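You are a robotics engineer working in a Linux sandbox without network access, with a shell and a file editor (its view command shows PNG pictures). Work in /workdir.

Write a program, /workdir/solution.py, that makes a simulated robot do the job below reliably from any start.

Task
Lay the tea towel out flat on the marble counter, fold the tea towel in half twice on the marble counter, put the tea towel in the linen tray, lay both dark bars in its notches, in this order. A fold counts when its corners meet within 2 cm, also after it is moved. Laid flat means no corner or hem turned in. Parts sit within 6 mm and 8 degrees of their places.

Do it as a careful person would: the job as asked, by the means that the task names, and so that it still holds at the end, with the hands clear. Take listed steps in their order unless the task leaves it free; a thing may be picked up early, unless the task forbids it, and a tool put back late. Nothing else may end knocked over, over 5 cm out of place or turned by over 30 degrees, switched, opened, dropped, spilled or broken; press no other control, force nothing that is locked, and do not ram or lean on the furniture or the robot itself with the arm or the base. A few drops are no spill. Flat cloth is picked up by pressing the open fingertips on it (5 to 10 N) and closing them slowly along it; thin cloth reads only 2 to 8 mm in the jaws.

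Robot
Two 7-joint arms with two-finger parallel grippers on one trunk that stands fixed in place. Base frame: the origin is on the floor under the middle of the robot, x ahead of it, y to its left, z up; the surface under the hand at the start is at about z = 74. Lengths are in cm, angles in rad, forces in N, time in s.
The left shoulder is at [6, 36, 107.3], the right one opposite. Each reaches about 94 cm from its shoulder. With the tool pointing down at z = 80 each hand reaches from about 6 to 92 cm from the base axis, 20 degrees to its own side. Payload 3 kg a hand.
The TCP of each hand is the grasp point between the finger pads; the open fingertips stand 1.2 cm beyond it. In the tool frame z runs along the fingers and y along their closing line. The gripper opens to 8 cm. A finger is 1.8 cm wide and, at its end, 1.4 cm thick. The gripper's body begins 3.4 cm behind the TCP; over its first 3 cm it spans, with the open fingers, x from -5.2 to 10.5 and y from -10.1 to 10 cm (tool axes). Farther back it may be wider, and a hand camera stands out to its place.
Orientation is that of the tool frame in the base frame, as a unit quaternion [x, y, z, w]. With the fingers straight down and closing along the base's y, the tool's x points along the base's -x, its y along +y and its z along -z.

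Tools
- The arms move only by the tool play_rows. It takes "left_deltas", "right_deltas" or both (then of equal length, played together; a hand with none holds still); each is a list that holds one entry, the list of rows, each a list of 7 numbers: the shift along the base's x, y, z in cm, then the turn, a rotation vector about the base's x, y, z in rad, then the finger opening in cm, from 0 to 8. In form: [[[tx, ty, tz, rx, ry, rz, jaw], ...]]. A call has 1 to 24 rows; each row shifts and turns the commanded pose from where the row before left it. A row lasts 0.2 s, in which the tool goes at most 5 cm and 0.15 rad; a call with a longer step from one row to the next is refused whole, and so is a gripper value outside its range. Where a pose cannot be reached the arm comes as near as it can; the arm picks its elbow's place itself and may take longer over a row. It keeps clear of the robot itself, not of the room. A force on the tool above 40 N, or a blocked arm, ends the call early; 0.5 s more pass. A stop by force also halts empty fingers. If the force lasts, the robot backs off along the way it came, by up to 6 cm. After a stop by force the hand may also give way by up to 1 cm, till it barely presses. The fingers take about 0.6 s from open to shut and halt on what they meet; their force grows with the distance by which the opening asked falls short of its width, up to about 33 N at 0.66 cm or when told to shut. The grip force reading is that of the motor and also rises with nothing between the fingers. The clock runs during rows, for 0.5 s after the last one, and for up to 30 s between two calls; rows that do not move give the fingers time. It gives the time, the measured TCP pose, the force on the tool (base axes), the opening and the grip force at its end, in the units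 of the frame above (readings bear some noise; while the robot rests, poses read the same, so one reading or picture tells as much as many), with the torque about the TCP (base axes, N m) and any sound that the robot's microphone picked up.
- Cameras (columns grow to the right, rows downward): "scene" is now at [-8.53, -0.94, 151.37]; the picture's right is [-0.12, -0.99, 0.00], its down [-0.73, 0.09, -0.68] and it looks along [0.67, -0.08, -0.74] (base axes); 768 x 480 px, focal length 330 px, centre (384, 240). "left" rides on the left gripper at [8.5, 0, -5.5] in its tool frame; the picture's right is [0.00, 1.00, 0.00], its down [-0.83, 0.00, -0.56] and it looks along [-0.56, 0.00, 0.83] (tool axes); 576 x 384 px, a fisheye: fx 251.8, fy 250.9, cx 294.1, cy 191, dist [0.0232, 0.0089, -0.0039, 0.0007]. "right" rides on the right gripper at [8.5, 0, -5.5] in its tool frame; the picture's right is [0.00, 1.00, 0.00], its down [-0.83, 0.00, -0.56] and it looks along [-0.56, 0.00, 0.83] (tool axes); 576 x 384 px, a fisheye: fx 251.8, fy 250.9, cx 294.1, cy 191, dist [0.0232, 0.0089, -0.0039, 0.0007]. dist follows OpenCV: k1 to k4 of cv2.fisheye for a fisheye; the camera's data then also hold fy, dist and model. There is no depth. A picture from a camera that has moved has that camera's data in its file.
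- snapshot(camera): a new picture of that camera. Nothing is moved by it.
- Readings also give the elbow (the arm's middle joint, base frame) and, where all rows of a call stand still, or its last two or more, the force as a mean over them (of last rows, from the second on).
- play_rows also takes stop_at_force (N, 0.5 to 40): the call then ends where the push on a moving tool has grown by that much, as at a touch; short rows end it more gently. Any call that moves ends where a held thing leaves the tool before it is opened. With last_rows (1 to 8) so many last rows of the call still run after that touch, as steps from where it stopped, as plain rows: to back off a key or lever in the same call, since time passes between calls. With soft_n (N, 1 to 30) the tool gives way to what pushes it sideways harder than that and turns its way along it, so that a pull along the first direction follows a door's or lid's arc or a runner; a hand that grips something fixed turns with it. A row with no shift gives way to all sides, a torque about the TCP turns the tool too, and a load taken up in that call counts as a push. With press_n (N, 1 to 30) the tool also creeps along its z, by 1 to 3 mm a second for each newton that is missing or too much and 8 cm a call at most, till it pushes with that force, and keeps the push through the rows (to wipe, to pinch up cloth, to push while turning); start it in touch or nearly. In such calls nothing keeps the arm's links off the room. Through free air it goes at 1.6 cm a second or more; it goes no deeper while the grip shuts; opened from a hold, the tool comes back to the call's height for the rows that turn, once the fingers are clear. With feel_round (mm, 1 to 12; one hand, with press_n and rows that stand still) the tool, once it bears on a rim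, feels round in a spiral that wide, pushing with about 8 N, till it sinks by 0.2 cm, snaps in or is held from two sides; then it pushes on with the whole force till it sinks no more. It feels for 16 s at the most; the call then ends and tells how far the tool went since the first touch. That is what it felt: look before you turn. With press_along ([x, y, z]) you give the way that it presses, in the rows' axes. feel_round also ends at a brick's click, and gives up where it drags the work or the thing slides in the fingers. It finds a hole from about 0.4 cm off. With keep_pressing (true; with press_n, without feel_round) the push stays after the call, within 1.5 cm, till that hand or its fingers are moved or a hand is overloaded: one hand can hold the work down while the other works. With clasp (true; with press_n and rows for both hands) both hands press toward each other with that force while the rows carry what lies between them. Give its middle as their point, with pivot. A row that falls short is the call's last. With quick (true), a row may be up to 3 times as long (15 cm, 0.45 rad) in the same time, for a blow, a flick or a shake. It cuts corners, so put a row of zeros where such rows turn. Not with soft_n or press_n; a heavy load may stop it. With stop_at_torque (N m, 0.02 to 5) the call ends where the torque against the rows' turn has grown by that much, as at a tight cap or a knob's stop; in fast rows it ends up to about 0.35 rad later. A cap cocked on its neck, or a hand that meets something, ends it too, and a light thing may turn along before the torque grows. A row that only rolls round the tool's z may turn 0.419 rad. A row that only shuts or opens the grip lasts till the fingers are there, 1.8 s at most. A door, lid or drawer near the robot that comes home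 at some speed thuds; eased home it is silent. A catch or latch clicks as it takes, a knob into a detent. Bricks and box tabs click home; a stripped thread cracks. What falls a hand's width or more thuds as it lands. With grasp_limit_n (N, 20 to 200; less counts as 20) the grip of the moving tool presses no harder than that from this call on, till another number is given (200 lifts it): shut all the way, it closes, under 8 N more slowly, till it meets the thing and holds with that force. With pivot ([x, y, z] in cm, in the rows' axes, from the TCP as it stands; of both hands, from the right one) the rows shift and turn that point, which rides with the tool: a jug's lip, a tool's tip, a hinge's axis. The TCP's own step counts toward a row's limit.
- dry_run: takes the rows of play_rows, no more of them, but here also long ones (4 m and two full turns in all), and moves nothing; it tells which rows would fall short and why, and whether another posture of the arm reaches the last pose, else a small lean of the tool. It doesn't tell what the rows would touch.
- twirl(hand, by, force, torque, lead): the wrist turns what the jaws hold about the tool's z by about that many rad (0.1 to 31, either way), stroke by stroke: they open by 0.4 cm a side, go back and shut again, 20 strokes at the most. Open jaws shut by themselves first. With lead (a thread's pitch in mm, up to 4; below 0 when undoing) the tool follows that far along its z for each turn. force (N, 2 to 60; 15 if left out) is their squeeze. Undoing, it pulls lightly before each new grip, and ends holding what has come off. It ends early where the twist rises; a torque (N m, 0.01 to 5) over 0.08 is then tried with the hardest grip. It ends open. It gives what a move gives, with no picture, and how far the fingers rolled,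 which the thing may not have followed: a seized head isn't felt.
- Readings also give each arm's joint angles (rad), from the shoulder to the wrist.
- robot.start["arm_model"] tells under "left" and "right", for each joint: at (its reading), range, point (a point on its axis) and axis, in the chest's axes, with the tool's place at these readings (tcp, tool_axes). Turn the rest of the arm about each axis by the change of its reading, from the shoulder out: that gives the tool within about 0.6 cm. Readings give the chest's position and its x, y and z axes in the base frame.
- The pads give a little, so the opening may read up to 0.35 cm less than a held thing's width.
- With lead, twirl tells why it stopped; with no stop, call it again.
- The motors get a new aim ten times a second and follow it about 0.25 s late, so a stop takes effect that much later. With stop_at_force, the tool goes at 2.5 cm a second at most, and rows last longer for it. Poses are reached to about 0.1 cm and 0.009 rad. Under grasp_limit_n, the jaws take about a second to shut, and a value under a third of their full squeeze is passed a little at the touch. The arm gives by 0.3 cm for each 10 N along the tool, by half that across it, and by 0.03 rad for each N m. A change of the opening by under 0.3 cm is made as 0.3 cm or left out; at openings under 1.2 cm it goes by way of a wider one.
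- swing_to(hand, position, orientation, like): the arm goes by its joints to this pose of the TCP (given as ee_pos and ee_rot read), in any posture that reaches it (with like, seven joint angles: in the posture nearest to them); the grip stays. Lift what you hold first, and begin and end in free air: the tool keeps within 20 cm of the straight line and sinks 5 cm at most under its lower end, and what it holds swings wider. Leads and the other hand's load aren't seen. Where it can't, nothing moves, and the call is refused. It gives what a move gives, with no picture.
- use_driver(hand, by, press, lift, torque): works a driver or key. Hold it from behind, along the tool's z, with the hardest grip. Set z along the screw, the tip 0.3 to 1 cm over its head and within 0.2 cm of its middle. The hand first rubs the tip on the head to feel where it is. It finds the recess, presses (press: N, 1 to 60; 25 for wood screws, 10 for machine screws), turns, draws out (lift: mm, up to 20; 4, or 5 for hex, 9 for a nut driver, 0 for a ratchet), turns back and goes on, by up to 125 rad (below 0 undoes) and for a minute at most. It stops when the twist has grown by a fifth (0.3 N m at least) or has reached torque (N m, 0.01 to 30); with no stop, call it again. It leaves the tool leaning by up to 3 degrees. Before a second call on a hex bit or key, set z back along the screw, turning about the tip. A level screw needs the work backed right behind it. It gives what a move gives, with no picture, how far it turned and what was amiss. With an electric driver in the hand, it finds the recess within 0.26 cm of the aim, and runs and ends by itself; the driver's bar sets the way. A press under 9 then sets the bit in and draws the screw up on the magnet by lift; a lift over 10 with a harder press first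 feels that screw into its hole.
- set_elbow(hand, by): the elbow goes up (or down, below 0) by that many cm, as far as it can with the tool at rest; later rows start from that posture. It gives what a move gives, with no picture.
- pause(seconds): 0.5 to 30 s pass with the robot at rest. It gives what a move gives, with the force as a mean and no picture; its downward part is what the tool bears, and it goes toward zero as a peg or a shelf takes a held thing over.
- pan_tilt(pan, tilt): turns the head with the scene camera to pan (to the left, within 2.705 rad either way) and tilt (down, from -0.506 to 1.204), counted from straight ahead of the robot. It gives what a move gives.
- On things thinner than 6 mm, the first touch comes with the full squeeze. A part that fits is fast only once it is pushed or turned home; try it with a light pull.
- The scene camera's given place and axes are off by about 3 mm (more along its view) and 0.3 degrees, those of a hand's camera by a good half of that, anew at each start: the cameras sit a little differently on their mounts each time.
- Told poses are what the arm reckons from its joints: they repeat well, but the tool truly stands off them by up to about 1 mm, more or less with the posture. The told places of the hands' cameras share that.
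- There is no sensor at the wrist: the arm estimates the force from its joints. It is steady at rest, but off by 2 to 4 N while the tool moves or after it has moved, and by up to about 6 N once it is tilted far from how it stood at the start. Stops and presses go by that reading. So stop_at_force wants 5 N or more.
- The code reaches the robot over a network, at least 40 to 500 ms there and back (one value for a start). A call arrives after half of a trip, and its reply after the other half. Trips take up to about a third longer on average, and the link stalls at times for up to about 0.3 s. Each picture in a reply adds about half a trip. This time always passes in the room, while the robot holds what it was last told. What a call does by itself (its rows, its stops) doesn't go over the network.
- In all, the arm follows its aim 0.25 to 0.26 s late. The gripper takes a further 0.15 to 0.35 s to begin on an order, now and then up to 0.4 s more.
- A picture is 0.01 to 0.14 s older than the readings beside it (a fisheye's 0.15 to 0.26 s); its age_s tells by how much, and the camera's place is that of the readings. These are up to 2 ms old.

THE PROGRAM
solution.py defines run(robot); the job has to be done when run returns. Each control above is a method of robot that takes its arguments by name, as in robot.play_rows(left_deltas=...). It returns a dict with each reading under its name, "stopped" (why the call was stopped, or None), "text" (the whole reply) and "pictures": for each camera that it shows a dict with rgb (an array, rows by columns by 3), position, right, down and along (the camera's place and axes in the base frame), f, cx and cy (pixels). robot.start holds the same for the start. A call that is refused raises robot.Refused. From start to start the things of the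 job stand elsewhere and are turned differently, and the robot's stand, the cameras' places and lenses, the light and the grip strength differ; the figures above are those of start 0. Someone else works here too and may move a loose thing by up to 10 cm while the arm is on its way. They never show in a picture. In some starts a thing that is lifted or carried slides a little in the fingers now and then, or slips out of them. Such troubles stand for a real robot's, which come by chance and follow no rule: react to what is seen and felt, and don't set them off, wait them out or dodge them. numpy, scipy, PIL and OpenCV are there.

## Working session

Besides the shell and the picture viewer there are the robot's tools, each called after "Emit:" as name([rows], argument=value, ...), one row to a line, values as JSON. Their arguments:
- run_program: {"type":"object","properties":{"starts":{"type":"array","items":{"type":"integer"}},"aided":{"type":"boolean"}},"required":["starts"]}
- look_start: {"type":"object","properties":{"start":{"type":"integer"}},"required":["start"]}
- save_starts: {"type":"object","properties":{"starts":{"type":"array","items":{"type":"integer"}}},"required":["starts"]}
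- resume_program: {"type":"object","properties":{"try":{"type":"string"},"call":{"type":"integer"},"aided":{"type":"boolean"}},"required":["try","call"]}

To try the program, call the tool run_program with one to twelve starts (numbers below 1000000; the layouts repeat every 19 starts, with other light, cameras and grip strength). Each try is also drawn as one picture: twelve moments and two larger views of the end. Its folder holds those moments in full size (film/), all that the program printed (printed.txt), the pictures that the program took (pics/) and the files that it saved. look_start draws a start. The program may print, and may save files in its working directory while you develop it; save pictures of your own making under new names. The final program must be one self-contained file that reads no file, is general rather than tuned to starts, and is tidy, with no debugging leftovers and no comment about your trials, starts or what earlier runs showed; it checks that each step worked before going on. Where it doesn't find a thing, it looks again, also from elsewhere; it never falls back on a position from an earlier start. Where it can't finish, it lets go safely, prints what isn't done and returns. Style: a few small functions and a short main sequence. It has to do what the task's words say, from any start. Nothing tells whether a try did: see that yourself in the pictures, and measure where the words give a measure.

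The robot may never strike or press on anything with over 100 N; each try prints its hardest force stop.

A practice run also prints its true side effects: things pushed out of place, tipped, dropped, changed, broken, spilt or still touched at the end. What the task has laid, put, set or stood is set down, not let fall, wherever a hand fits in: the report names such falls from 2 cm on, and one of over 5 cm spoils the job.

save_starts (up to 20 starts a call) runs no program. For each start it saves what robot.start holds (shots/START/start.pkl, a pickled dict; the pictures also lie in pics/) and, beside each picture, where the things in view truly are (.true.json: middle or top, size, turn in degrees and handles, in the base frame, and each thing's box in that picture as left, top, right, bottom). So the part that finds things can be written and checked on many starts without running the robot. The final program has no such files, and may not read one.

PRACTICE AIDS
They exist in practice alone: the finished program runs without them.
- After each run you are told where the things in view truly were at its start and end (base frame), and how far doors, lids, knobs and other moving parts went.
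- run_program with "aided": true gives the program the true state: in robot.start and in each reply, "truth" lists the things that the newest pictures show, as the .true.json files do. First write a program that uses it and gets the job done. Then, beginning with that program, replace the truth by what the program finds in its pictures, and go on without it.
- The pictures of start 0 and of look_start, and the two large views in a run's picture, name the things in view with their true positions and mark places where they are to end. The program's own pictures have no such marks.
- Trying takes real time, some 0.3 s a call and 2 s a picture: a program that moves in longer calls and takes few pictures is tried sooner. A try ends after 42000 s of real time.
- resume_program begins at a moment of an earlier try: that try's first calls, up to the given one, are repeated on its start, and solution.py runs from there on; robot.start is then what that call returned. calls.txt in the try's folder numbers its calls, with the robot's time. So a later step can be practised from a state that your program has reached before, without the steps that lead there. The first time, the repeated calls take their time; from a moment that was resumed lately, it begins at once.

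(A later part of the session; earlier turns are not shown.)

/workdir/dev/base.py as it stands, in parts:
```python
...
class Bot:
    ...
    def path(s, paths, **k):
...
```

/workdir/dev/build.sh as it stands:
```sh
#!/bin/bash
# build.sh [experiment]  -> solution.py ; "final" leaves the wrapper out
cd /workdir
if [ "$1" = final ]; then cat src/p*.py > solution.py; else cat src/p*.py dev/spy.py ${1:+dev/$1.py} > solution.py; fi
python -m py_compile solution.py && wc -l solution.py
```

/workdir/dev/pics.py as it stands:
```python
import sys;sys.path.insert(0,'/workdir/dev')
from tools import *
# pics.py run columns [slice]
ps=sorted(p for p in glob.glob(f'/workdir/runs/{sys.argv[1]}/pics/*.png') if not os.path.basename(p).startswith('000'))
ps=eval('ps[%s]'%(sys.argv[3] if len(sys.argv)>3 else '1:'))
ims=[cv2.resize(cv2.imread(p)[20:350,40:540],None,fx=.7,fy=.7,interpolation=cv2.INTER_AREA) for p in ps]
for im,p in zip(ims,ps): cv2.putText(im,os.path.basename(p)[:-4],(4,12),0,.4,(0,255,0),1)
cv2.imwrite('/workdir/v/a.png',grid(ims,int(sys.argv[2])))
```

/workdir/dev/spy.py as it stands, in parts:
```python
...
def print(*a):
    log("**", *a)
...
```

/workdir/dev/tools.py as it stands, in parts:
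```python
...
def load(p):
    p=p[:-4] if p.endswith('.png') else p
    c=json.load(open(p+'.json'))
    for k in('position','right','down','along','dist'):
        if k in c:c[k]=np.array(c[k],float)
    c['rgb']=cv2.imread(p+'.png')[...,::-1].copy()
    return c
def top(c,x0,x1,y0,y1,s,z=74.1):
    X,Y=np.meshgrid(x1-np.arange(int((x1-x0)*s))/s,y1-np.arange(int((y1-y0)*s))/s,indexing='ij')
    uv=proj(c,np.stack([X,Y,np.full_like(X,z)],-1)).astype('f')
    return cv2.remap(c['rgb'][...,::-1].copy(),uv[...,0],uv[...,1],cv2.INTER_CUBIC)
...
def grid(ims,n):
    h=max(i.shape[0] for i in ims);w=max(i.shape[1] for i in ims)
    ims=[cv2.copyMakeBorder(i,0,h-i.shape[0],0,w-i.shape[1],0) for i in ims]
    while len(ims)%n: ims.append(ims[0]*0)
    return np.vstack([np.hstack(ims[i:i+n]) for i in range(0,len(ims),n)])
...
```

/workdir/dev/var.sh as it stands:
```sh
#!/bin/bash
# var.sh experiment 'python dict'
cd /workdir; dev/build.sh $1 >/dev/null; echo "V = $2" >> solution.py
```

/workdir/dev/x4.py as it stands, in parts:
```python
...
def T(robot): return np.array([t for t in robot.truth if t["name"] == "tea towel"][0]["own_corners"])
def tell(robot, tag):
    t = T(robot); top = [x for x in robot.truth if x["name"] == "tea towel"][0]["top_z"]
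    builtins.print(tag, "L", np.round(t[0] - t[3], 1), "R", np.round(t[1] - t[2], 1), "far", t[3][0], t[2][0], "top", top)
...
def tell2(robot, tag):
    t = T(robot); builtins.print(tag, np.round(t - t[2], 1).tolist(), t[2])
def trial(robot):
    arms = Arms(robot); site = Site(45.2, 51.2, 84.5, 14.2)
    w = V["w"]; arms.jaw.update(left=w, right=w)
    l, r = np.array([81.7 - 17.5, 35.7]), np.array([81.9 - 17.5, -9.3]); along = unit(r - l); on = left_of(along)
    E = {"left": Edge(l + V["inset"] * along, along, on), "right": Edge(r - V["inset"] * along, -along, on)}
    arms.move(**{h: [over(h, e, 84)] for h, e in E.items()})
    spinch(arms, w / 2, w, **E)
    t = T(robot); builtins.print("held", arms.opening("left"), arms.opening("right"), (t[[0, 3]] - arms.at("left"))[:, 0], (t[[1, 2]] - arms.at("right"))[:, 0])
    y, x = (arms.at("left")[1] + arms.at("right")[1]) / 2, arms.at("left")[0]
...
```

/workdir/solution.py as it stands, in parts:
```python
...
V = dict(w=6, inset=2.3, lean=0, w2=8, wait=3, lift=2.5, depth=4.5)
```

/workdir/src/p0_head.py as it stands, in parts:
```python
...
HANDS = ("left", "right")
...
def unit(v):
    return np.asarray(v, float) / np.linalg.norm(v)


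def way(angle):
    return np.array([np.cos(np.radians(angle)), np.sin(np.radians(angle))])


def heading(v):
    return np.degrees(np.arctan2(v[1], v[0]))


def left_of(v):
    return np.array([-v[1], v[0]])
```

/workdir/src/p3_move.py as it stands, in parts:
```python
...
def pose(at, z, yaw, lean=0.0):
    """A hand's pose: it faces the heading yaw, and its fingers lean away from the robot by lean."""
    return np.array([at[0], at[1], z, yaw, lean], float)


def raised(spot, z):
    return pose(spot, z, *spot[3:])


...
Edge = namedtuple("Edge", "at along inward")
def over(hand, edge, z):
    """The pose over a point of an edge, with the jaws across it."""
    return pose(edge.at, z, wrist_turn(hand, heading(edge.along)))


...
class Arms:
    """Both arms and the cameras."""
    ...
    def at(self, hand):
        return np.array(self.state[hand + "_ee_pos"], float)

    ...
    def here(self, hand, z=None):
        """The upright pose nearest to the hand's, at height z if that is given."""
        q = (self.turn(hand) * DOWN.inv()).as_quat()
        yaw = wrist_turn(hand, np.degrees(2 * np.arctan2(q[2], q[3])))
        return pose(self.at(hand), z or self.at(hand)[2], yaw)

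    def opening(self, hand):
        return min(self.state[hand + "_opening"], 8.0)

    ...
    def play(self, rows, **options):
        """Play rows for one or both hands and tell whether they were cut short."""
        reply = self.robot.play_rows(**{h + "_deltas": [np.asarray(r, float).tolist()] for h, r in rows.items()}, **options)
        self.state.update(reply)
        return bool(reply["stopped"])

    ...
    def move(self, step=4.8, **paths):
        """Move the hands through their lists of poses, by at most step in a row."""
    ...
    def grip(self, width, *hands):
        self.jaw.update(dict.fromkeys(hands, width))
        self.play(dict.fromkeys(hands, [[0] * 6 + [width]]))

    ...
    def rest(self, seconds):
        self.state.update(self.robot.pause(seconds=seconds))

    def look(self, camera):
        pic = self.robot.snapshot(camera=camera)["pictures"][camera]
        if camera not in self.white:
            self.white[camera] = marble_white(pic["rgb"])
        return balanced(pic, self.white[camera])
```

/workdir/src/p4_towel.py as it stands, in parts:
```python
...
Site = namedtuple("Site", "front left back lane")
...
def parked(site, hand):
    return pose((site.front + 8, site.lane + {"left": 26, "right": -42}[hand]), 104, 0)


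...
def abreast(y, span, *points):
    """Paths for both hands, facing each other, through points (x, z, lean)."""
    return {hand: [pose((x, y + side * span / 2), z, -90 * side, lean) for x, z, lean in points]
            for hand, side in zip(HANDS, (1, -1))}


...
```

Emit:
resume_program(try="016_start10", call=57, aided=true)

```text
start 10: the program ran to its end; ended at 208 s after 44 calls; force stops 0; side effects: none; picture: runs/021_start10/film.png
truly, at the start (base frame, cm): tea towel middle [63.5, 40.9, 75.9], its own corners [[47.8, 39.8, 74.1], [59.5, 34.5, 74.1], [73.6, 47.8, 74.1], [64.0, 48.0, 74.3]], 23% lying open; marble counter top [74.9, 1.0, 74.0], turned 90.0 degrees; linen tray top [73.5, -37.0, 74.8], turned -90.0 degrees; dark bar middle [47.9, -31.1, 74.8], turned -93.0 degrees; dark bar middle [55.3, -25.4, 74.8], turned 82.0 degrees; linen tray middle [73.5, -37.0, 76.3], turned -90.0 degrees; mailer leaflet middle [92.6, 14.0, 88.7], turned -85.0 degrees
truly, at the end (base frame, cm): tea towel middle [74.3, -38.1, 75.9], its own corners [[86.8, -44.9, 75.4], [83.0, -39.5, 76.1], [80.4, -39.5, 74.9], [84.8, -45.5, 75.7]], 22% lying open; marble counter top [74.9, 1.0, 74.0], turned 90.0 degrees; linen tray top [73.5, -37.0, 74.8], turned -90.0 degrees; dark bar middle [47.9, -31.1, 74.8], turned -93.0 degrees; dark bar middle [55.3, -25.4, 74.8], turned 82.0 degrees; linen tray middle [73.5, -37.0, 76.3], turned -90.0 degrees; wing nut middle [55.0, 57.5, 75.2], turned -120.0 degrees; copper hopper middle [70.5, -62.8, 76.3], turned -90.0 degrees; hopper lid middle [80.5, -58.3, 74.7], turned -90.0 degrees; grounds drawer middle [56.4, -62.8, 76.3], turned -90.0 degrees; thick washer middle [66.5, 58.5, 74.4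], turned -90.0 degrees; wing nut middle [59.5, 64.5, 75.2], turned -70.0 degrees; pusher block middle [74.0, 57.5, 75.8], turned -90.0 degrees; thick washer middle [67.5, 65.0, 74.4], turned -90.0 degrees; ring burr middle [79.5, -68.3, 75.1], turned -20.0 degrees
truly, parts that move: blue mailer right front ear turns from 90 (shut) to 0 (open) degrees: -0 at the start, -0 to -0 on the way, -0 at the end; blue mailer right outer wall turns from 90 (shut) to 0 (open) degrees: -0 at the start, -0 to -0 on the way, -0 at the end; blue mailer front wall turns from 90 (shut) to 0 (open) degrees: 0 at the start, 0 to 0 on the way, 0 at the end; blue mailer right inner wall turns from 90 (shut) to 0 (open) degrees: -0 at the start, -0 to -0 on the way, -0 at the end
held 0.38 0.36 [-14.85  14.65] [-14.88  14.82]
hang L [-1.   1.6  0.2] R [-1.6  2.5 -2.1] far 74.3 71.9 top 92.5
hang L [-0.8  1.7  0.3] R [-0.7  2.4 -2.2] far 73.4 71.2 top 92.4
down L [-0.5  1.5 -0.3] R [-0.2  3.   0. ] far 65.7 65.8 top 77.0
open L [-0.5  1.5 -0.3] R [-0.2  3.   0. ] far 65.7 65.8 top 76.3
up L [-0.5  1.5 -0.3] R [-0.2  3.   0. ] far 65.7 65.8 top 76.3
held 0.53 [ 19.88 -17.52 -20.32  18.18]
hang2 [[-2.9, 2.0, -0.8], [-0.1, 0.9, 2.0], [0.0, 0.0, 0.0], [-3.3, 3.6, 1.5]] [63.2 13.2 77.5]
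hang2 [[-2.4, 1.7, -0.8], [-0.1, 1.0, 2.1], [0.0, 0.0, 0.0], [-3.2, 3.3, 1.6]] [63.2 27.9 75.4]
down2 [[-1.1, 1.6, 1.1], [-0.3, -1.3, 1.0], [0.0, 0.0, 0.0], [-1.1, -0.5, 1.0]] [64.1 21.6 74.4]
up2 [[-0.9, 1.6, 1.1], [-0.3, -1.3, 1.0], [0.0, 0.0, 0.0], [-0.9, -0.5, 1.1]] [64.1 21.6 74.3]
held 0.6 3.7650000000000006
hang3 [[1.0, 4.7, 1.1], [-0.8, 0.2, 3.7], [0.0, 0.0, 0.0], [1.1, 6.8, 3.0]] [62.1  4.7 77.1]
hang3 [[7.3, -6.3, -3.5], [2.7, -3.5, 0.0], [0.0, 0.0, 0.0], [9.0, -6.6, -3.1]] [ 86.1 -37.5  77.6]
down3 [[6.4, -5.4, 0.5], [2.5, 0.0, 1.3], [0.0, 0.0, 0.0], [4.4, -6.0, 0.8]] [ 80.4 -39.5  74.9]
up3 [[6.4, -5.4, 0.5], [2.6, 0.0, 1.2], [0.0, 0.0, 0.0], [4.4, -6.0, 0.8]] [ 80.4 -39.5  74.9]
end L [ 2.   0.6 -0.3] R [2.6 0.  1.2] far 84.8 80.4 top 79.0
```

```bash
cd /workdir; python dev/pics.py 021_start10 4
```

```text
(no output)
```

View /workdir/v/a.png

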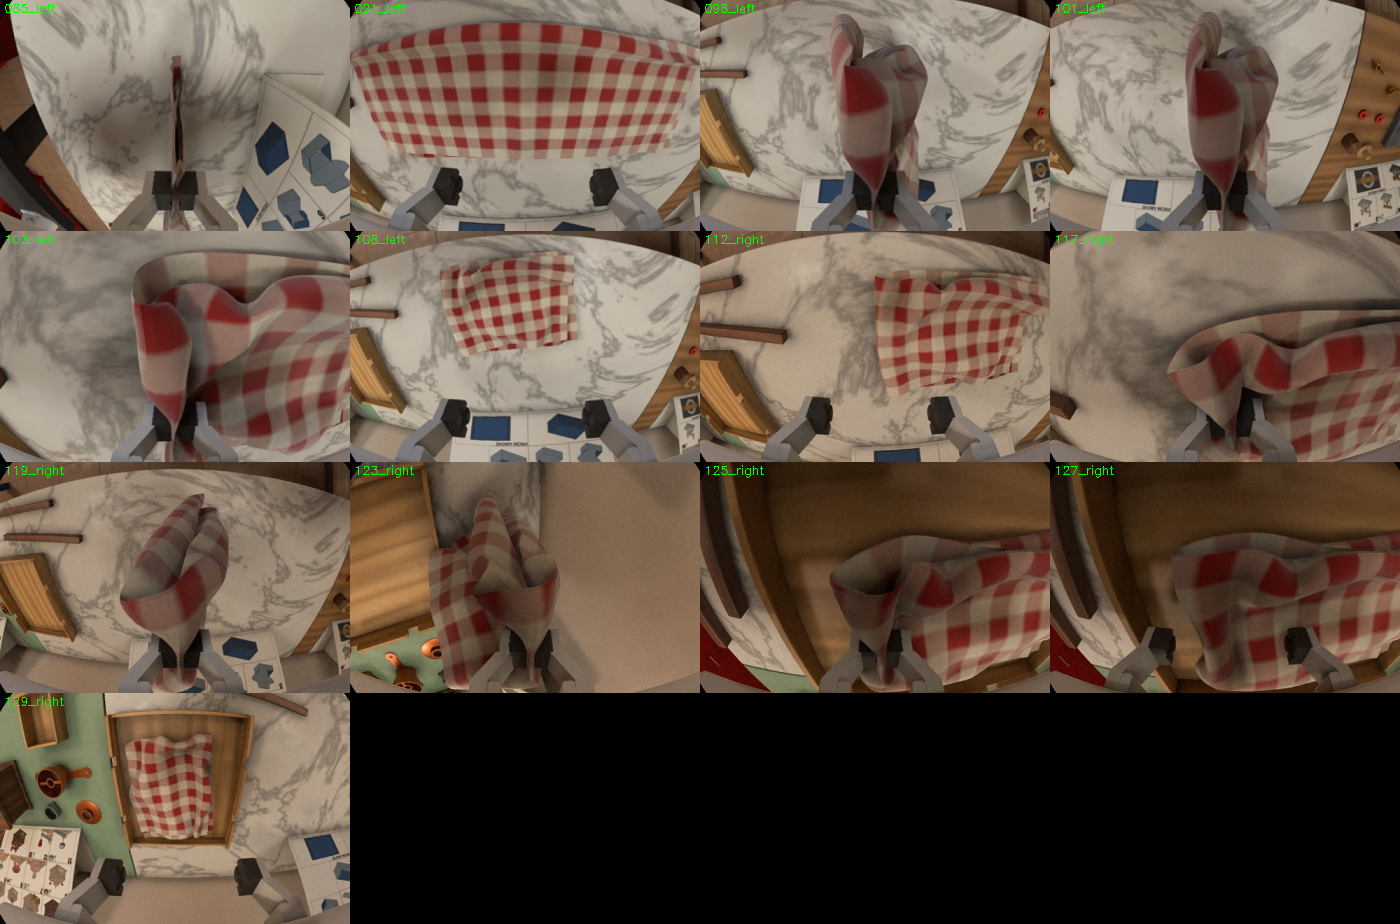

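```bash
cd /workdir; grep -v "look" runs/021_start10/log.txt | cut -c1-150 | sed -n 3,16p; python - <<'E'
import sys;sys.path.insert(0,'dev')
from tools import *
ims=[cv2.resize(cv2.imread(f'runs/020_start10/pics/{n}.png')[90:330,150:440],None,fx=1.5,fy=1.5) for n in ('084_left','085_right','087_left','088_right')]
for d in ('020','021'):
    fs=sorted(glob.glob(f'runs/{d}_start10/film/*')); print([os.path.basename(f) for f in fs])
cv2.imwrite('v/a.png',grid(ims,4))
E
```

```text
2 [119] spinch>move L[64.2,33.4,76.0] F[1,0,0] o6.02 R[64.4,-6.9,76.2] F[1,1,0] o6.02
3 [122] spinch L[64.3,33.4,75.4] F[0,0,5] o1.34 R[64.5,-6.9,75.4] F[0,1,7] o1.34
      T [[48.9,36.3,74.1],[49.1,-8.4,75.2],[79.7,-10.0,74.1],[79.4,35.4,74.3]] 0.88 75.5
4 [127] spinch>grip L[64.2,33.4,75.4] F[0,-1,6] o0.38 R[64.5,-6.9,75.4] F[1,0,7] o0.36
      T [[49.4,36.3,74.1],[49.6,-8.5,75.2],[79.3,-10.0,74.1],[78.9,35.4,74.3]] 0.85 75.7
5 [130] move L[72.1,33.5,92.1] F[-1,-2,0] o0.38 R[72.1,-7.0,92.3] F[0,0,0] o0.24
      T [[73.3,36.9,76.5],[70.3,-7.1,74.2],[71.9,-9.6,76.3],[74.3,35.3,76.3]] 0.11 92.5
6 [134] rest
      T [[72.5,36.9,76.4],[70.5,-7.2,74.1],[71.2,-9.6,76.3],[73.4,35.2,76.1]] 0.1 92.4
      T [[72.6,36.9,76.4],[70.5,-7.2,74.1],[71.2,-9.6,76.3],[73.4,35.2,76.1]] 0.1 92.4
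8 [137] move L[51.2,33.4,76.8] F[-2,0,0] o0.38 R[51.1,-6.8,76.8] F[2,0,0] o0.24
      T [[65.2,36.9,74.8],[65.6,-6.8,74.1],[65.8,-9.8,74.1],[65.7,35.4,75.1]] 0.47 77.0
9 [139] grip L[51.3,33.4,76.8] F[-2,0,0] o6.02 R[51.2,-6.8,76.8] F[2,0,0] o6.05
      T [[65.2,36.9,74.8],[65.6,-6.8,74.1],[65.8,-9.8,74.1],[65.7,35.4,75.1]] 0.49 76.3
['00_114s.png', '01_123s.png', '02_123s.png', '03_131s.png', '04_131s.png', '05_138s.png', '06_138s.png', '07_149s.png', '08_149s.png', '09_158s.png', '10_158s.png', '11_161s.png']
['00_114s.png', '01_122s.png', '02_130s.png', '03_139s.png', '04_149s.png', '05_157s.png', '06_157s.png', '07_166s.png', '08_176s.png', '09_187s.png', '10_198s.png', '11_208s.png']
```

View /workdir/v/a.png

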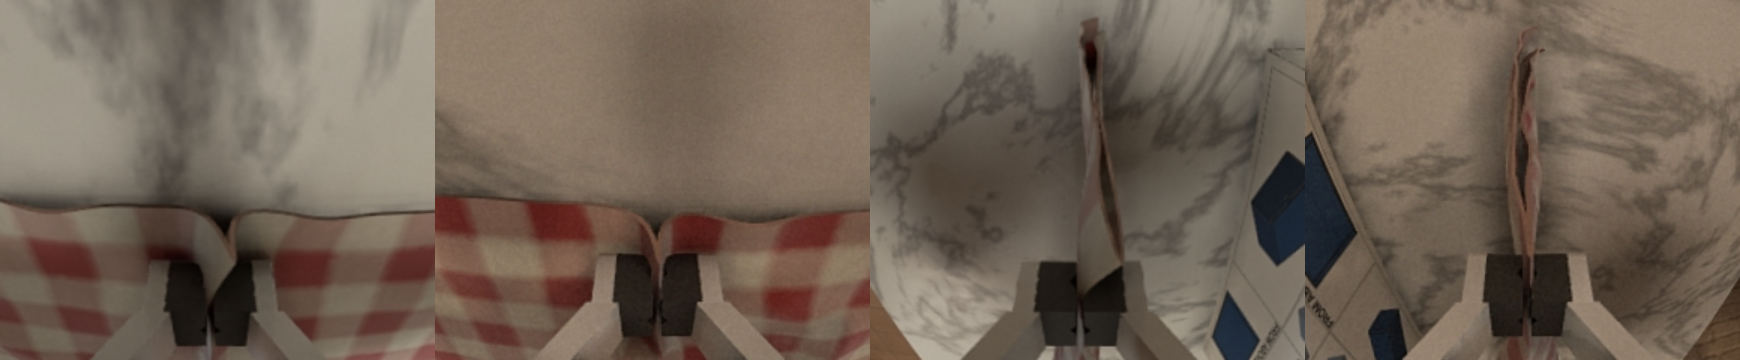

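```bash
cd /workdir; for r in 008 009 010 011 012; do grep -E "^MODE" runs/${r}_start2/solution.py;  grep -E "^\[\[" runs/${r}_start2/printed.txt | cut -c1-150; done; python - <<'E'
import sys;sys.path.insert(0,'dev')
from tools import *
ims=[]
for r in ('008','009','010','011','012'):
    ps=[p for p in sorted(glob.glob(f'runs/{r}_start2/pics/*right.png')) if int(os.path.basename(p)[:3])>134][:9]
    ps=[ps[i] for i in ((1,2,4,7) if r=='008' else (1,2,4,7) if r<'011' else (1,2,4,7))]
    for p in ps:
        im=cv2.resize(cv2.imread(p)[20:350,40:540],None,fx=.62,fy=.62,interpolation=cv2.INTER_AREA); cv2.putText(im,r+os.path.basename(p)[:3],(4,12),0,.4,(0,255,0),1); ims.append(im)
cv2.imwrite('v/a.png',grid(ims,4))
E
```

```text
MODE="spine"
[[77.7, -34.6, 74.9], [76.9, -41.2, 74.9], [77.0, -33.9, 74.9], [78.9, -35.0, 75.4]] 78.8 0.22
MODE="open"
[[59.3, -45.5, 74.9], [75.0, -33.8, 74.9], [59.8, -43.1, 75.0], [60.0, -43.7, 74.9]] 78.4 0.26
MODE="spine"
[[75.2, -33.8, 74.9], [75.0, -35.7, 75.0], [75.1, -35.1, 75.2], [76.2, -34.0, 75.2]] 79.3 0.22
MODE="near"
[[77.0, -31.4, 75.1], [76.5, -33.9, 75.7], [76.6, -35.5, 75.1], [77.4, -34.5, 75.6]] 79.7 0.19
```

View /workdir/v/a.png

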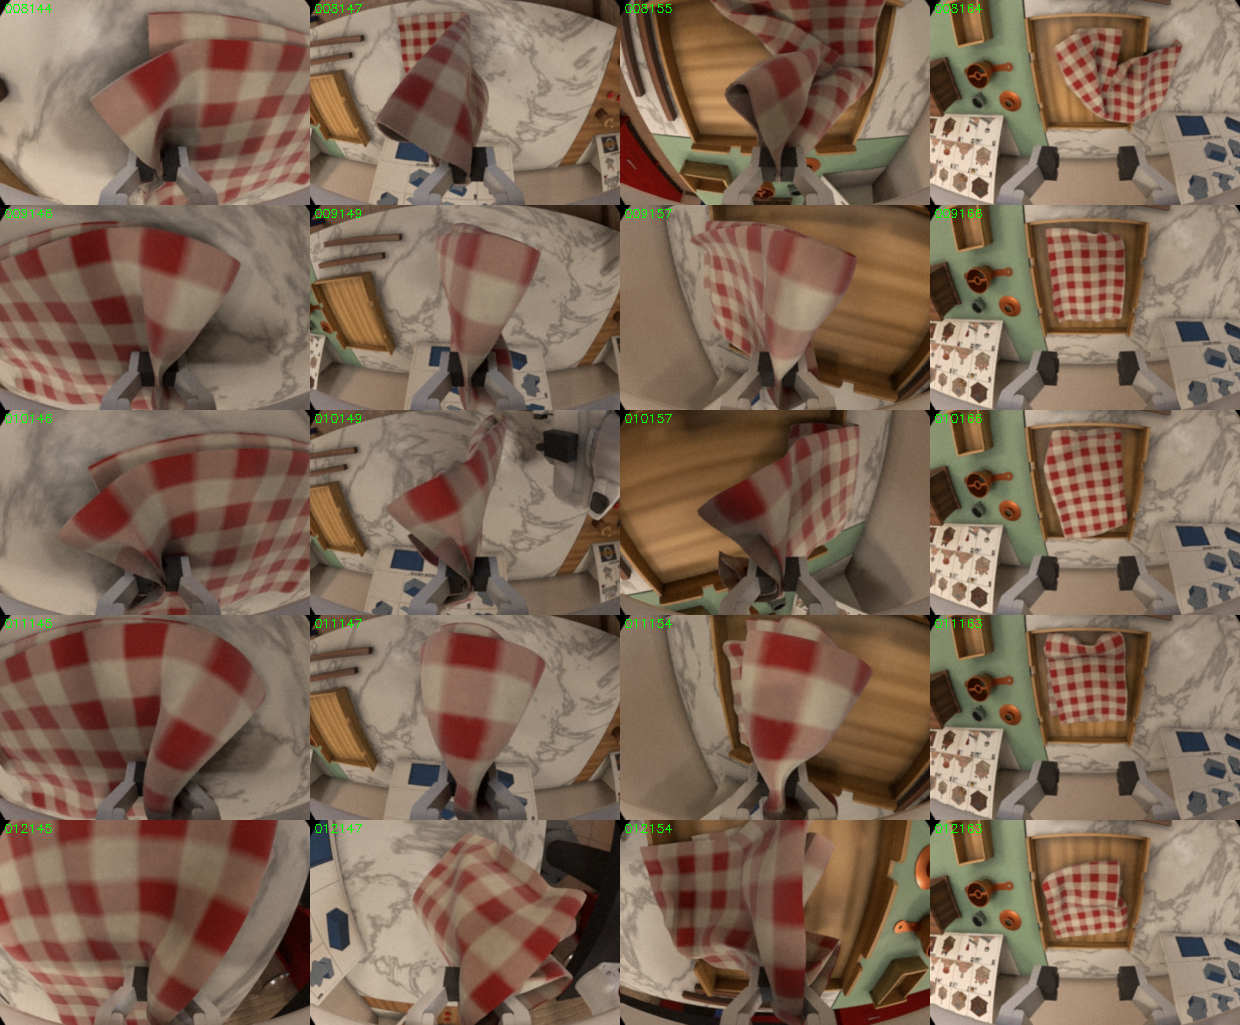

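```bash
cd /workdir; python - <<'E'
s=open('dev/x4.py').read()
s=s[:s.index('def trial')]
s+='''def shape(robot, tag):
    t = T(robot); d = lambda i, j: round(np.linalg.norm(t[i] - t[j]), 1)
    builtins.print(tag, t.tolist(), "long", d(0, 1), d(3, 2), "short", d(0, 3), d(1, 2), "diag", d(0, 2), d(1, 3))
def mpinch(arms, w, **spots):
    arms.jaw.update(dict.fromkeys(spots, w))
    arms.move(**{h: [raised(s, z) for z in (78.5, 77.1, 76.2)] for h, s in spots.items()})
    widths = np.linspace(w, 1.4, round((w - 1.4) / .7) + 1)[1:]
    arms.play({h: [[0] * 6 + [w]] * 4 + [[0] * 6 + [j] for j in widths] for h in spots}, press_n=7, press_along=[0, 0, -1])
    arms.grip(0, *spots)
def trial(robot):
    arms = Arms(robot); site = Site(45.2, 51.2, 84.5, 14.2); F = site.front
    a, b = np.array([76.2, 32.3]), np.array([49.5, -6.0]); d = unit(a - b)
    arms.jaw.update(left=0, right=0)
    arms.move(left=[pose(a, z, 0) for z in (84, 78.5, 77, 76)], right=[pose(b, z, 0) for z in (84, 78.5, 77, 76)]); shape(robot, "before")
    n = V["pull"]
    arms.play({h: [[0] * 7] * 4 + [[*d * s * .2, 0, 0, 0, 0, 0]] * n for h, s in zip(HANDS, (1, -1))}, press_n=5); shape(robot, "pulled")
    arms.move(**{h: [arms.here(h, 84)] for h in HANDS}); shape(robot, "after")
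    t = T(robot)[:, :2]; w = V["w"]; arms.jaw.update(left=w, right=w)
    along = unit(t[2] - t[3]); on = left_of(along); l, r = t[3] + 17.4 * unit(t[0] - t[3]), t[2] + 17.4 * unit(t[1] - t[2])
    S = {"left": pose(l + 2.5 * along, 84, heading(along)), "right": pose(r - 2.5 * along, 84, heading(-along))}
    arms.move(**{h: [s] for h, s in S.items()})
    mpinch(arms, w, **S)
    t = T(robot); builtins.print("held", arms.opening("left"), arms.opening("right"), (t[[0, 3]] - arms.at("left"))[:, 0], (t[[1, 2]] - arms.at("right"))[:, 0])
    y, x = (arms.at("left")[1] + arms.at("right")[1]) / 2, arms.at("left")[0]
    span = arms.at("left")[1] - arms.at("right")[1]; zt = 93.5 - w / 2
    arms.move(step=2.5, **abreast(y, span, (x, zt + 3, 0), (F + 27, zt + 2, 0))); tell(robot, "hang")
    arms.move(step=2.5, **abreast(y, span, (F + 19, zt - 3, 0), (F + 5, 76.8, 0)))
    arms.grip(6, *HANDS)
    arms.move(**{h: [arms.here(h, 88)] for h in HANDS}); tell(robot, "up"); arms.look("right")
    t = T(robot)[:, :2]; l, r = (t[0] + t[3]) / 2, (t[1] + t[2]) / 2; along = unit(r - l); on = left_of(along); m = (l + r) / 2
    w = V["w2"]; arms.jaw.update(left=w, right=w); lean = V["lean"]
    far, near = m - 2.4 * on, m - 14.6 * on
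    P = lambda dy, z: {"left": [pose(far + (0, dy), z, heading(on) - 180, -lean[0])], "right": [pose(near + (0, dy), z, heading(on), lean[1])]}
    arms.move(left=[pose(far + (0, 10), 92, -135), P(0, 88)["left"][0]], right=[pose(near - (0, 25), 92, 45), pose(near - (0, 20), 88, 0, lean[1])])
    arms.move(**P(0, 86)); arms.look("left"); arms.look("right"); arms.look("scene")
    mpinch(arms, w, **{h: s[0] for h, s in P(0, 0).items()}); arms.look("left"); arms.look("right")
    builtins.print("held", arms.opening("left"), arms.opening("right"), (T(robot) - arms.at("left"))[:, 1]); zt = 98.5 - w / 2
    go = lambda *pts: arms.move(step=2.5, **{h: [P(*p)[h][0] for p in pts] for h in HANDS})
    go((0, zt + 3), (14, zt + 2)); tell2(robot, "hang2"); arms.look("left"); arms.look("right"); arms.look("scene")
    go((6, zt - 3), (-11, 77)); tell2(robot, "down2")
    arms.grip(6, *HANDS); go((-11, 88)); tell2(robot, "up2"); arms.look("right")
    arms.move(left=[pose(far + (0, 15), 100, -90)], right=[pose(near, 100, 0)]); arms.look("right")
'''
open('dev/x5.py','w').write(s)
E
dev/var.sh x5 'dict(pull=5, w=4.8, w2=5, lean=(12,18))'
```

```text
(no output)
```

Emit:
resume_program(try="016_start10", call=57, aided=true)

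```text
start 10: the program ran to its end; ended at 171 s after 32 calls; force stops 0; side effects: none; picture: runs/022_start10/film.png
truly, at the start (base frame, cm): tea towel middle [63.5, 40.9, 75.9], its own corners [[47.8, 39.8, 74.1], [59.5, 34.5, 74.1], [73.6, 47.8, 74.1], [64.0, 48.0, 74.3]], 23% lying open; marble counter top [74.9, 1.0, 74.0], turned 90.0 degrees; linen tray top [73.5, -37.0, 74.8], turned -90.0 degrees; dark bar middle [47.9, -31.1, 74.8], turned -93.0 degrees; dark bar middle [55.3, -25.4, 74.8], turned 82.0 degrees; linen tray middle [73.5, -37.0, 76.3], turned -90.0 degrees; mailer leaflet middle [92.6, 14.0, 88.7], turned -85.0 degrees
truly, at the end (base frame, cm): tea towel middle [56.8, 11.8, 74.4], its own corners [[63.7, 23.5, 74.5], [65.8, 22.4, 75.1], [66.9, 21.3, 74.3], [63.3, 23.8, 74.8]], 27% lying open; marble counter top [74.9, 1.0, 74.0], turned 90.0 degrees; linen tray top [73.5, -37.0, 74.8], turned -90.0 degrees; dark bar middle [47.9, -31.1, 74.8], turned -93.0 degrees; dark bar middle [55.3, -25.4, 74.8], turned 82.0 degrees; mailer leaflet middle [92.6, 14.0, 88.7], turned -85.0 degrees; pusher block middle [74.0, 57.5, 75.8], turned -90.0 degrees; wing nut middle [55.0, 57.5, 75.2], turned -120.0 degrees; thick washer middle [66.5, 58.5, 74.4], turned -90.0 degrees; wing nut middle [59.5, 64.5, 75.2], turned -70.0 degrees; thick washer middle [67.5, 65.0, 74.4], turned -90.0 degrees
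truly, parts that move: blue mailer right front ear turns from 90 (shut) to 0 (open) degrees: -0 at the start, -0 to -0 on the way, -0 at the end; blue mailer front wall turns from 90 (shut) to 0 (open) degrees: 0 at the start, 0 to 0 on the way, 0 at the end; blue mailer right outer wall turns from 90 (shut) to 0 (open) degrees: -0 at the start, -0 to -0 on the way, -0 at the end; blue mailer right inner wall turns from 90 (shut) to 0 (open) degrees: -0 at the start, -0 to -0 on the way, -0 at the end
before [[47.0, 36.1, 74.1], [47.0, -7.8, 75.3], [81.9, -9.8, 74.1], [81.7, 35.3, 74.3]] long 43.9 45.1 short 34.7 35.0 diag 57.7 55.3
pulled [[46.9, 36.2, 74.1], [46.7, -8.7, 75.3], [82.1, -9.5, 74.1], [82.4, 36.0, 74.3]] long 44.9 45.5 short 35.5 35.4 diag 57.7 57.2
after [[46.9, 36.2, 74.1], [46.6, -8.4, 75.3], [82.1, -9.5, 74.1], [82.2, 35.9, 74.3]] long 44.6 45.4 short 35.3 35.5 diag 57.7 56.8
held 0.22 0.22 [-16.32  15.98] [-15.86  15.64]
hang L [-0.8  0.6  0. ] R [-0.7  1.1 -0.1] far 75.0 73.0 top 92.9
up L [-0.3  0.5 -0.4] R [-0.5  0.5  0. ] far 66.0 66.2 top 75.6
held 0.29 0.29 [ 21.04 -20.46 -20.86  20.54]
hang2 [[-3.7, 2.2, -0.2], [-0.8, 0.5, 0.0], [0.0, 0.0, 0.0], [-3.7, 3.1, 0.2]] [65.7 28.2 75.3]
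down2 [[-3.3, 2.2, 0.2], [-1.1, 1.1, 0.8], [0.0, 0.0, 0.0], [-3.7, 2.5, 0.5]] [66.9 21.4 74.3]
up2 [[-3.2, 2.2, 0.2], [-1.1, 1.1, 0.8], [0.0, 0.0, 0.0], [-3.6, 2.5, 0.5]] [66.9 21.3 74.3]
```

```bash
cd /workdir; python dev/pics.py 022_start10 4; grep -v "look\|   T" runs/022_start10/log.txt | cut -c1-170 | tail -14
```

```text
8 [134] move L[72.1,33.6,92.8] F[0,-1,1] o0.22 R[72.2,-6.4,92.8] F[0,1,0] o0.22
9 [137] move L[50.3,33.6,76.8] F[0,0,0] o0.22 R[50.2,-6.5,76.8] F[2,0,-1] o0.22
10 [139] grip L[50.3,33.6,76.8] F[0,0,-1] o6.0 R[50.2,-6.5,76.8] F[1,-1,-1] o6.0
11 [140] move L[50.3,33.6,87.9] F[0,-1,0] o6.0 R[50.2,-6.5,88.0] F[2,0,0] o6.0
13 [144] move L[63.5,13.6,88.1] F[-1,0,0] o5.02 R[51.4,-6.4,88.0] F[1,1,0] o4.99
14 [145] move L[63.5,13.6,86.0] F[1,-1,0] o5.02 R[51.3,13.5,86.0] F[0,0,0] o4.99
18 [148] mpinch>move L[63.5,13.6,76.1] F[1,0,0] o5.02 R[51.3,13.6,76.2] F[0,0,0] o4.99
19 [151] mpinch L[63.5,13.5,75.6] F[-1,0,8] o1.32 R[51.3,13.6,75.7] F[2,0,7] o1.42
20 [152] mpinch>grip L[63.5,13.6,75.7] F[0,-1,8] o0.29 R[51.4,13.6,75.7] F[2,0,8] o0.29
23 [158] <lambda>>move L[63.4,27.6,97.6] F[-2,0,1] o0.26 R[51.3,27.3,97.5] F[0,0,1] o0.29
27 [162] <lambda>>move L[63.5,2.6,76.9] F[-3,-1,0] o0.26 R[51.2,2.6,77.0] F[4,1,0] o0.29
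28 [165] grip L[63.5,2.6,77.0] F[-1,-1,0] o6.0 R[51.3,2.7,77.0] F[0,0,0] o5.98
29 [167] <lambda>>move L[63.5,2.6,88.0] F[-1,-1,0] o6.0 R[51.3,2.5,88.0] F[0,2,0] o5.98
31 [171] move L[63.6,28.5,100.1] F[0,-1,0] o6.0 R[51.2,13.6,100.0] F[2,0,-1] o5.98
```

View /workdir/v/a.png

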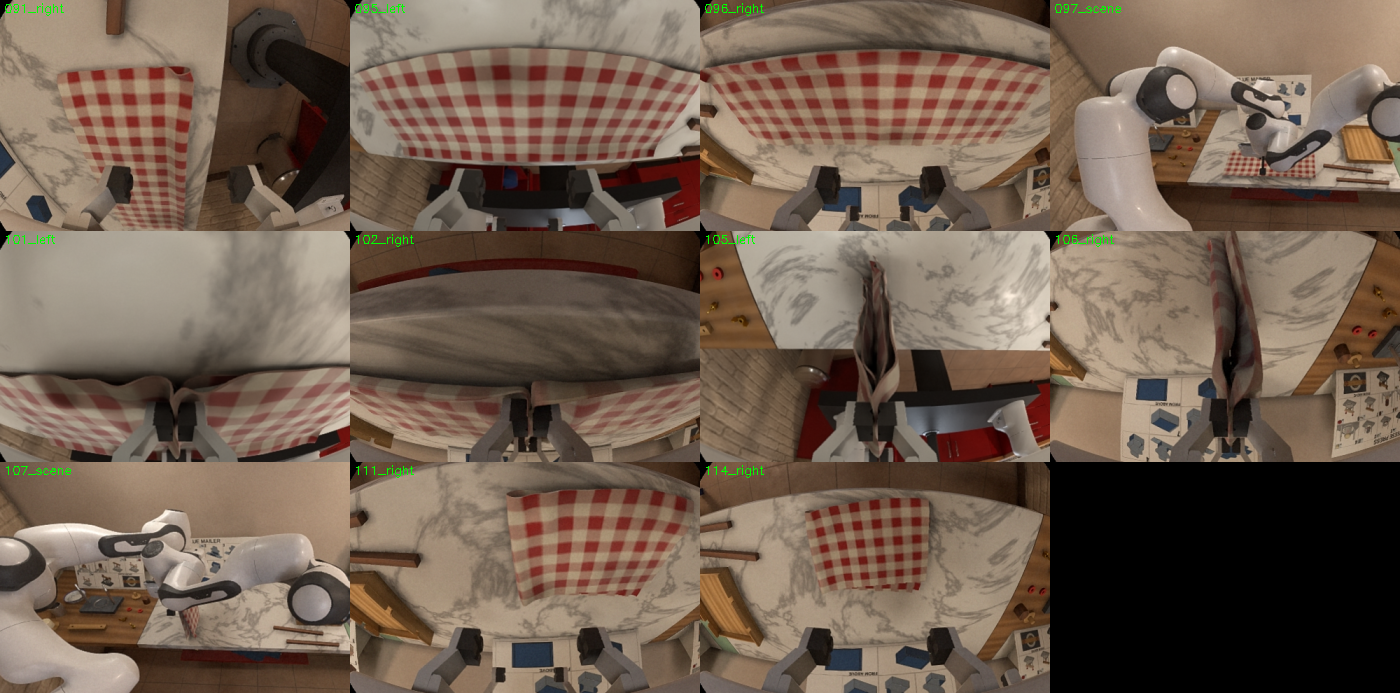

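```bash
cd /workdir; python - <<'E'
import sys;sys.path.insert(0,'dev')
from tools import *
ims=[cv2.resize(cv2.imread(f'runs/022_start10/pics/{n}.png')[60:330,170:420],None,fx=1.7,fy=1.7,interpolation=cv2.INTER_CUBIC) for n in ('101_left','102_right','105_left','106_right')]
ims+=[cv2.resize(cv2.imread('runs/022_start10/pics/107_scene.png')[150:310,280:428],(425,459),interpolation=cv2.INTER_CUBIC), top(load('runs/022_start10/pics/114_right.png'),44,72,-3,27,14,74.5),top(load('runs/022_start10/pics/095_left.png'),44,72,-1,29,14,74.3)]
cv2.imwrite('v/a.png',grid(ims,4))
E
grep -A1 -E "^(14|18|19|20|23) " runs/022_start10/log.txt | grep "  T"
```

```text
      T [[66.0,34.5,74.5],[65.6,-7.0,74.1],[66.1,-7.4,74.2],[66.3,34.0,74.9]] 0.47 75.8
      T [[64.6,34.6,74.5],[65.7,-6.9,74.1],[66.1,-7.3,74.1],[64.9,34.1,74.9]] 0.46 76.1
      T [[62.0,30.4,75.1],[64.9,28.7,75.3],[65.7,28.2,75.3],[62.0,31.3,75.5]] 0.05 97.8
```

View /workdir/v/a.png

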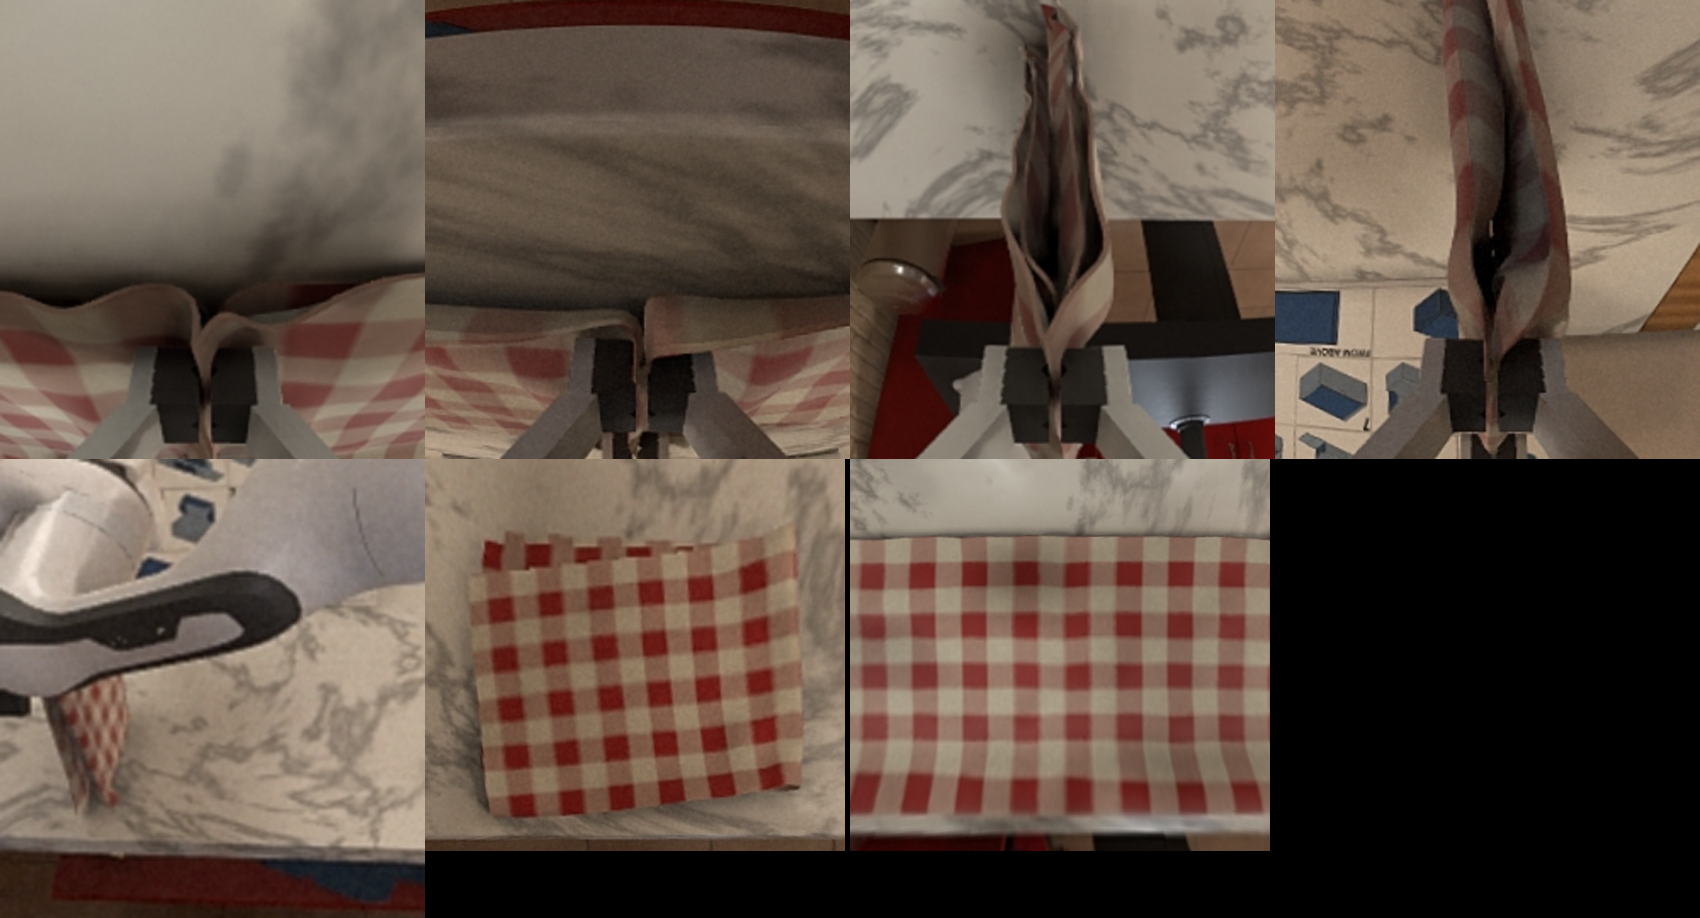

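```bash
cd /workdir; sed -n 66,70p runs/022_start10/calls.txt; python - <<'E'
s=open('dev/x5.py').read()
s=s[:s.index('def trial')]
s+='''def transfer(robot, arms, site, spine):
    t = T(robot)[:, :2].mean(0); edge = Edge(np.array([t[0] - V["off"], spine]), way(0), way(90))
    arms.move(left=[arms.here("left", 100), parked(site, "left")]); arms.jaw["right"] = 8
    arms.move(right=[over("right", edge, 90)]); arms.look("right")
    w = V["tw"]; mpinch(arms, w, right=over("right", edge._replace(at=edge.at + (0, V["depth"] - w / 2)), 0)); arms.look("right")
    p = arms.at("right"); m = 22.5 - (T(robot)[:, 1].mean() - p[1]); builtins.print("held", arms.opening("right"), m); tx, ty = 73.5, -37
    arms.move(step=2.5, right=[pose(p, 80, 0), pose(p + (0, 6, 0), 92, 0), pose(p + (0, 6, 0), 101, 0)]); tell2(robot, "hang3"); arms.look("right")
    zt = 97.7 - m
    arms.move(step=3, right=[pose((tx + 8, ty + 14), 101, -90, 20), pose((tx + 17, ty), 101, -90, 30), pose((tx + 17, ty), zt + 1, -90, 30)]); arms.rest(1)
    xe = tx - 11.2 + m
    arms.move(step=2, right=[pose((tx + 10, ty), zt, -90, 30), pose((xe + 7, ty), 84.5, -90, 20), pose((xe, ty), 78, -90, 0)])
    arms.grip(8, "right"); arms.move(right=[arms.here("right", 90), pose((tx - 6, ty), 100, 0)]); tell2(robot, "up3"); arms.look("right"); tell(robot, "end")
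def trial(robot):
    arms = Arms(robot); site = Site(45.2, 51.2, 84.5, 14.2); F = site.front
    arms.move(left=[pose((57, 25), 95, -90)], right=[pose((50, -15), 92, 45)])
    t = T(robot)[:, :2]; w, depth = V["w"], V["d"]; y0 = max(t[1, 1], t[2, 1]) + depth - w / 2; xf = t[:, 0].mean()
    G = V["hands"]; arms.jaw.update(dict.fromkeys(G, w))
    P = lambda y, z: {h: pose((xf - g[0], y), z, g[1], g[2]) for h, g in G.items()}
    go = lambda *pts, step=2.5: arms.move(step=step, **{h: [P(*p)[h] for p in pts] for h in G})
    if len(G) == 1: arms.move(right=[parked(site, "right")])
    else: arms.move(right=[pose((xf - G["right"][0], -22), 88, 0, 18)])
    go((y0, 86), step=4.8)
    mpinch(arms, w, **P(y0, 0))
    for h in G: arms.look(h)
    builtins.print("held", [arms.opening(h) for h in G], (T(robot) - arms.at("left"))[1:3].round(1).tolist())
    go((y0 - 1, 81), (y0 + 3, 99)); arms.look("left"); t = T(robot); builtins.print("lifted", (t - arms.at("left")).round(1).tolist())
    end = t[[0, 3], 1].mean()
    go((end - 16, 92), (end - 8, 84), (end - V["end"][0], V["end"][1])); tell2(robot, "down2")
    for h in G: arms.look(h)
    arms.grip(8, *G); tell2(robot, "open2"); go((end - V["end"][0], 88)); tell2(robot, "up2")
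    transfer(robot, arms, site, end - 22.6)
'''
open('dev/x6.py','w').write(s)
E
dev/var.sh x6 'dict(w=4.8, d=2.8, hands=dict(left=(2.6,-180,-12), right=(14.4,0,18)), end=(3.5,77.5), off=8.3, tw=8, depth=6.2)'
```

```text
66 137.3 s play_rows
67 139.0 s play_rows
68 140.2 s play_rows
69 140.3 s snapshot
70 143.6 s play_rows
```

Emit:
resume_program(try="022_start10", call=68, aided=true)

```text
start 10: the program ran to its end; ended at 212 s after 32 calls; force stops 0; side effects: none; picture: runs/023_start10/film.png
truly, at the start (base frame, cm): tea towel middle [63.5, 40.9, 75.9], its own corners [[47.8, 39.8, 74.1], [59.5, 34.5, 74.1], [73.6, 47.8, 74.1], [64.0, 48.0, 74.3]], 23% lying open; marble counter top [74.9, 1.0, 74.0], turned 90.0 degrees; linen tray top [73.5, -37.0, 74.8], turned -90.0 degrees; dark bar middle [47.9, -31.1, 74.8], turned -93.0 degrees; dark bar middle [55.3, -25.4, 74.8], turned 82.0 degrees; linen tray middle [73.5, -37.0, 76.3], turned -90.0 degrees; mailer leaflet middle [92.6, 14.0, 88.7], turned -85.0 degrees
truly, at the end (base frame, cm): tea towel middle [77.4, -37.2, 75.9], its own corners [[90.3, -38.7, 76.0], [85.6, -46.8, 76.8], [88.4, -44.4, 78.9], [88.3, -42.4, 78.8]], 25% lying open; marble counter top [74.9, 1.0, 74.0], turned 90.0 degrees; linen tray top [73.5, -37.0, 74.8], turned -90.0 degrees; dark bar middle [47.9, -31.1, 74.8], turned -93.0 degrees; dark bar middle [55.3, -25.4, 74.8], turned 82.0 degrees; linen tray middle [73.5, -37.0, 76.3], turned -90.0 degrees; wing nut middle [55.0, 57.5, 75.2], turned -120.0 degrees; copper hopper middle [70.5, -62.8, 76.3], turned -90.0 degrees; hopper lid middle [80.5, -58.3, 74.7], turned -90.0 degrees; grounds drawer middle [56.4, -62.8, 76.3],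 turned -90.0 degrees; thick washer middle [66.5, 58.5, 74.4], turned -90.0 degrees; wing nut middle [59.5, 64.5, 75.2], turned -70.0 degrees; pusher block middle [74.0, 57.5, 75.8], turned -90.0 degrees; thick washer middle [67.5, 65.0, 74.4], turned -90.0 degrees; ring burr middle [79.5, -68.3, 75.1], turned -20.0 degrees
truly, parts that move: blue mailer right front ear turns from 90 (shut) to 0 (open) degrees: -0 at the start, -0 to -0 on the way, -0 at the end; blue mailer front wall turns from 90 (shut) to 0 (open) degrees: 0 at the start, 0 to 0 on the way, 0 at the end; blue mailer right outer wall turns from 90 (shut) to 0 (open) degrees: -0 at the start, -0 to -0 on the way, -0 at the end; blue mailer right inner wall turns from 90 (shut) to 0 (open) degrees: -0 at the start, -0 to -0 on the way, -0 at the end
held [0.43, 0.43] [[2.0, -2.7, -1.5], [1.9, -1.5, -1.0]]
lifted [[1.6, 28.1, -24.1], [-12.2, -2.2, -10.3], [2.5, -0.7, -1.5], [1.8, 27.6, -23.7]]
down2 [[-0.9, 4.8, -1.7], [-15.2, -7.5, -1.5], [0.0, 0.0, 0.0], [-0.7, 4.3, -1.3]] [65.7 18.1 76.2]
open2 [[-1.4, 1.1, -1.7], [-15.7, -11.2, -1.0], [0.0, 0.0, 0.0], [-1.1, 0.6, -1.4]] [66.2 21.8 75.8]
up2 [[-1.4, 1.1, -1.7], [-15.7, -11.2, -1.0], [0.0, 0.0, 0.0], [-1.1, 0.6, -1.4]] [66.2 21.8 75.8]
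held 0.72 8.079999999999998
hang3 [[-3.0, -3.0, -2.0], [0.7, 2.9, 3.5], [0.0, 0.0, 0.0], [-1.0, -1.6, -0.5]] [58.7 10.9 78.9]
up3 [[1.9, 5.7, -2.9], [-2.8, -2.4, -2.1], [0.0, 0.0, 0.0], [-0.1, 2.0, -0.1]] [ 88.4 -44.4  78.9]
end L [ 2.   3.7 -2.8] R [-2.8 -2.4 -2.1] far 88.3 88.4 top 79.0
```

```bash
cd /workdir; python dev/pics.py 023_start10 5 0:; dev/var.sh x6 'dict(w=4.8, d=2.8, hands=dict(left=(8.3,0,0)), end=(3.5,77.0), off=8.3, tw=8, depth=6.2)'
```

```text
(no output)
```

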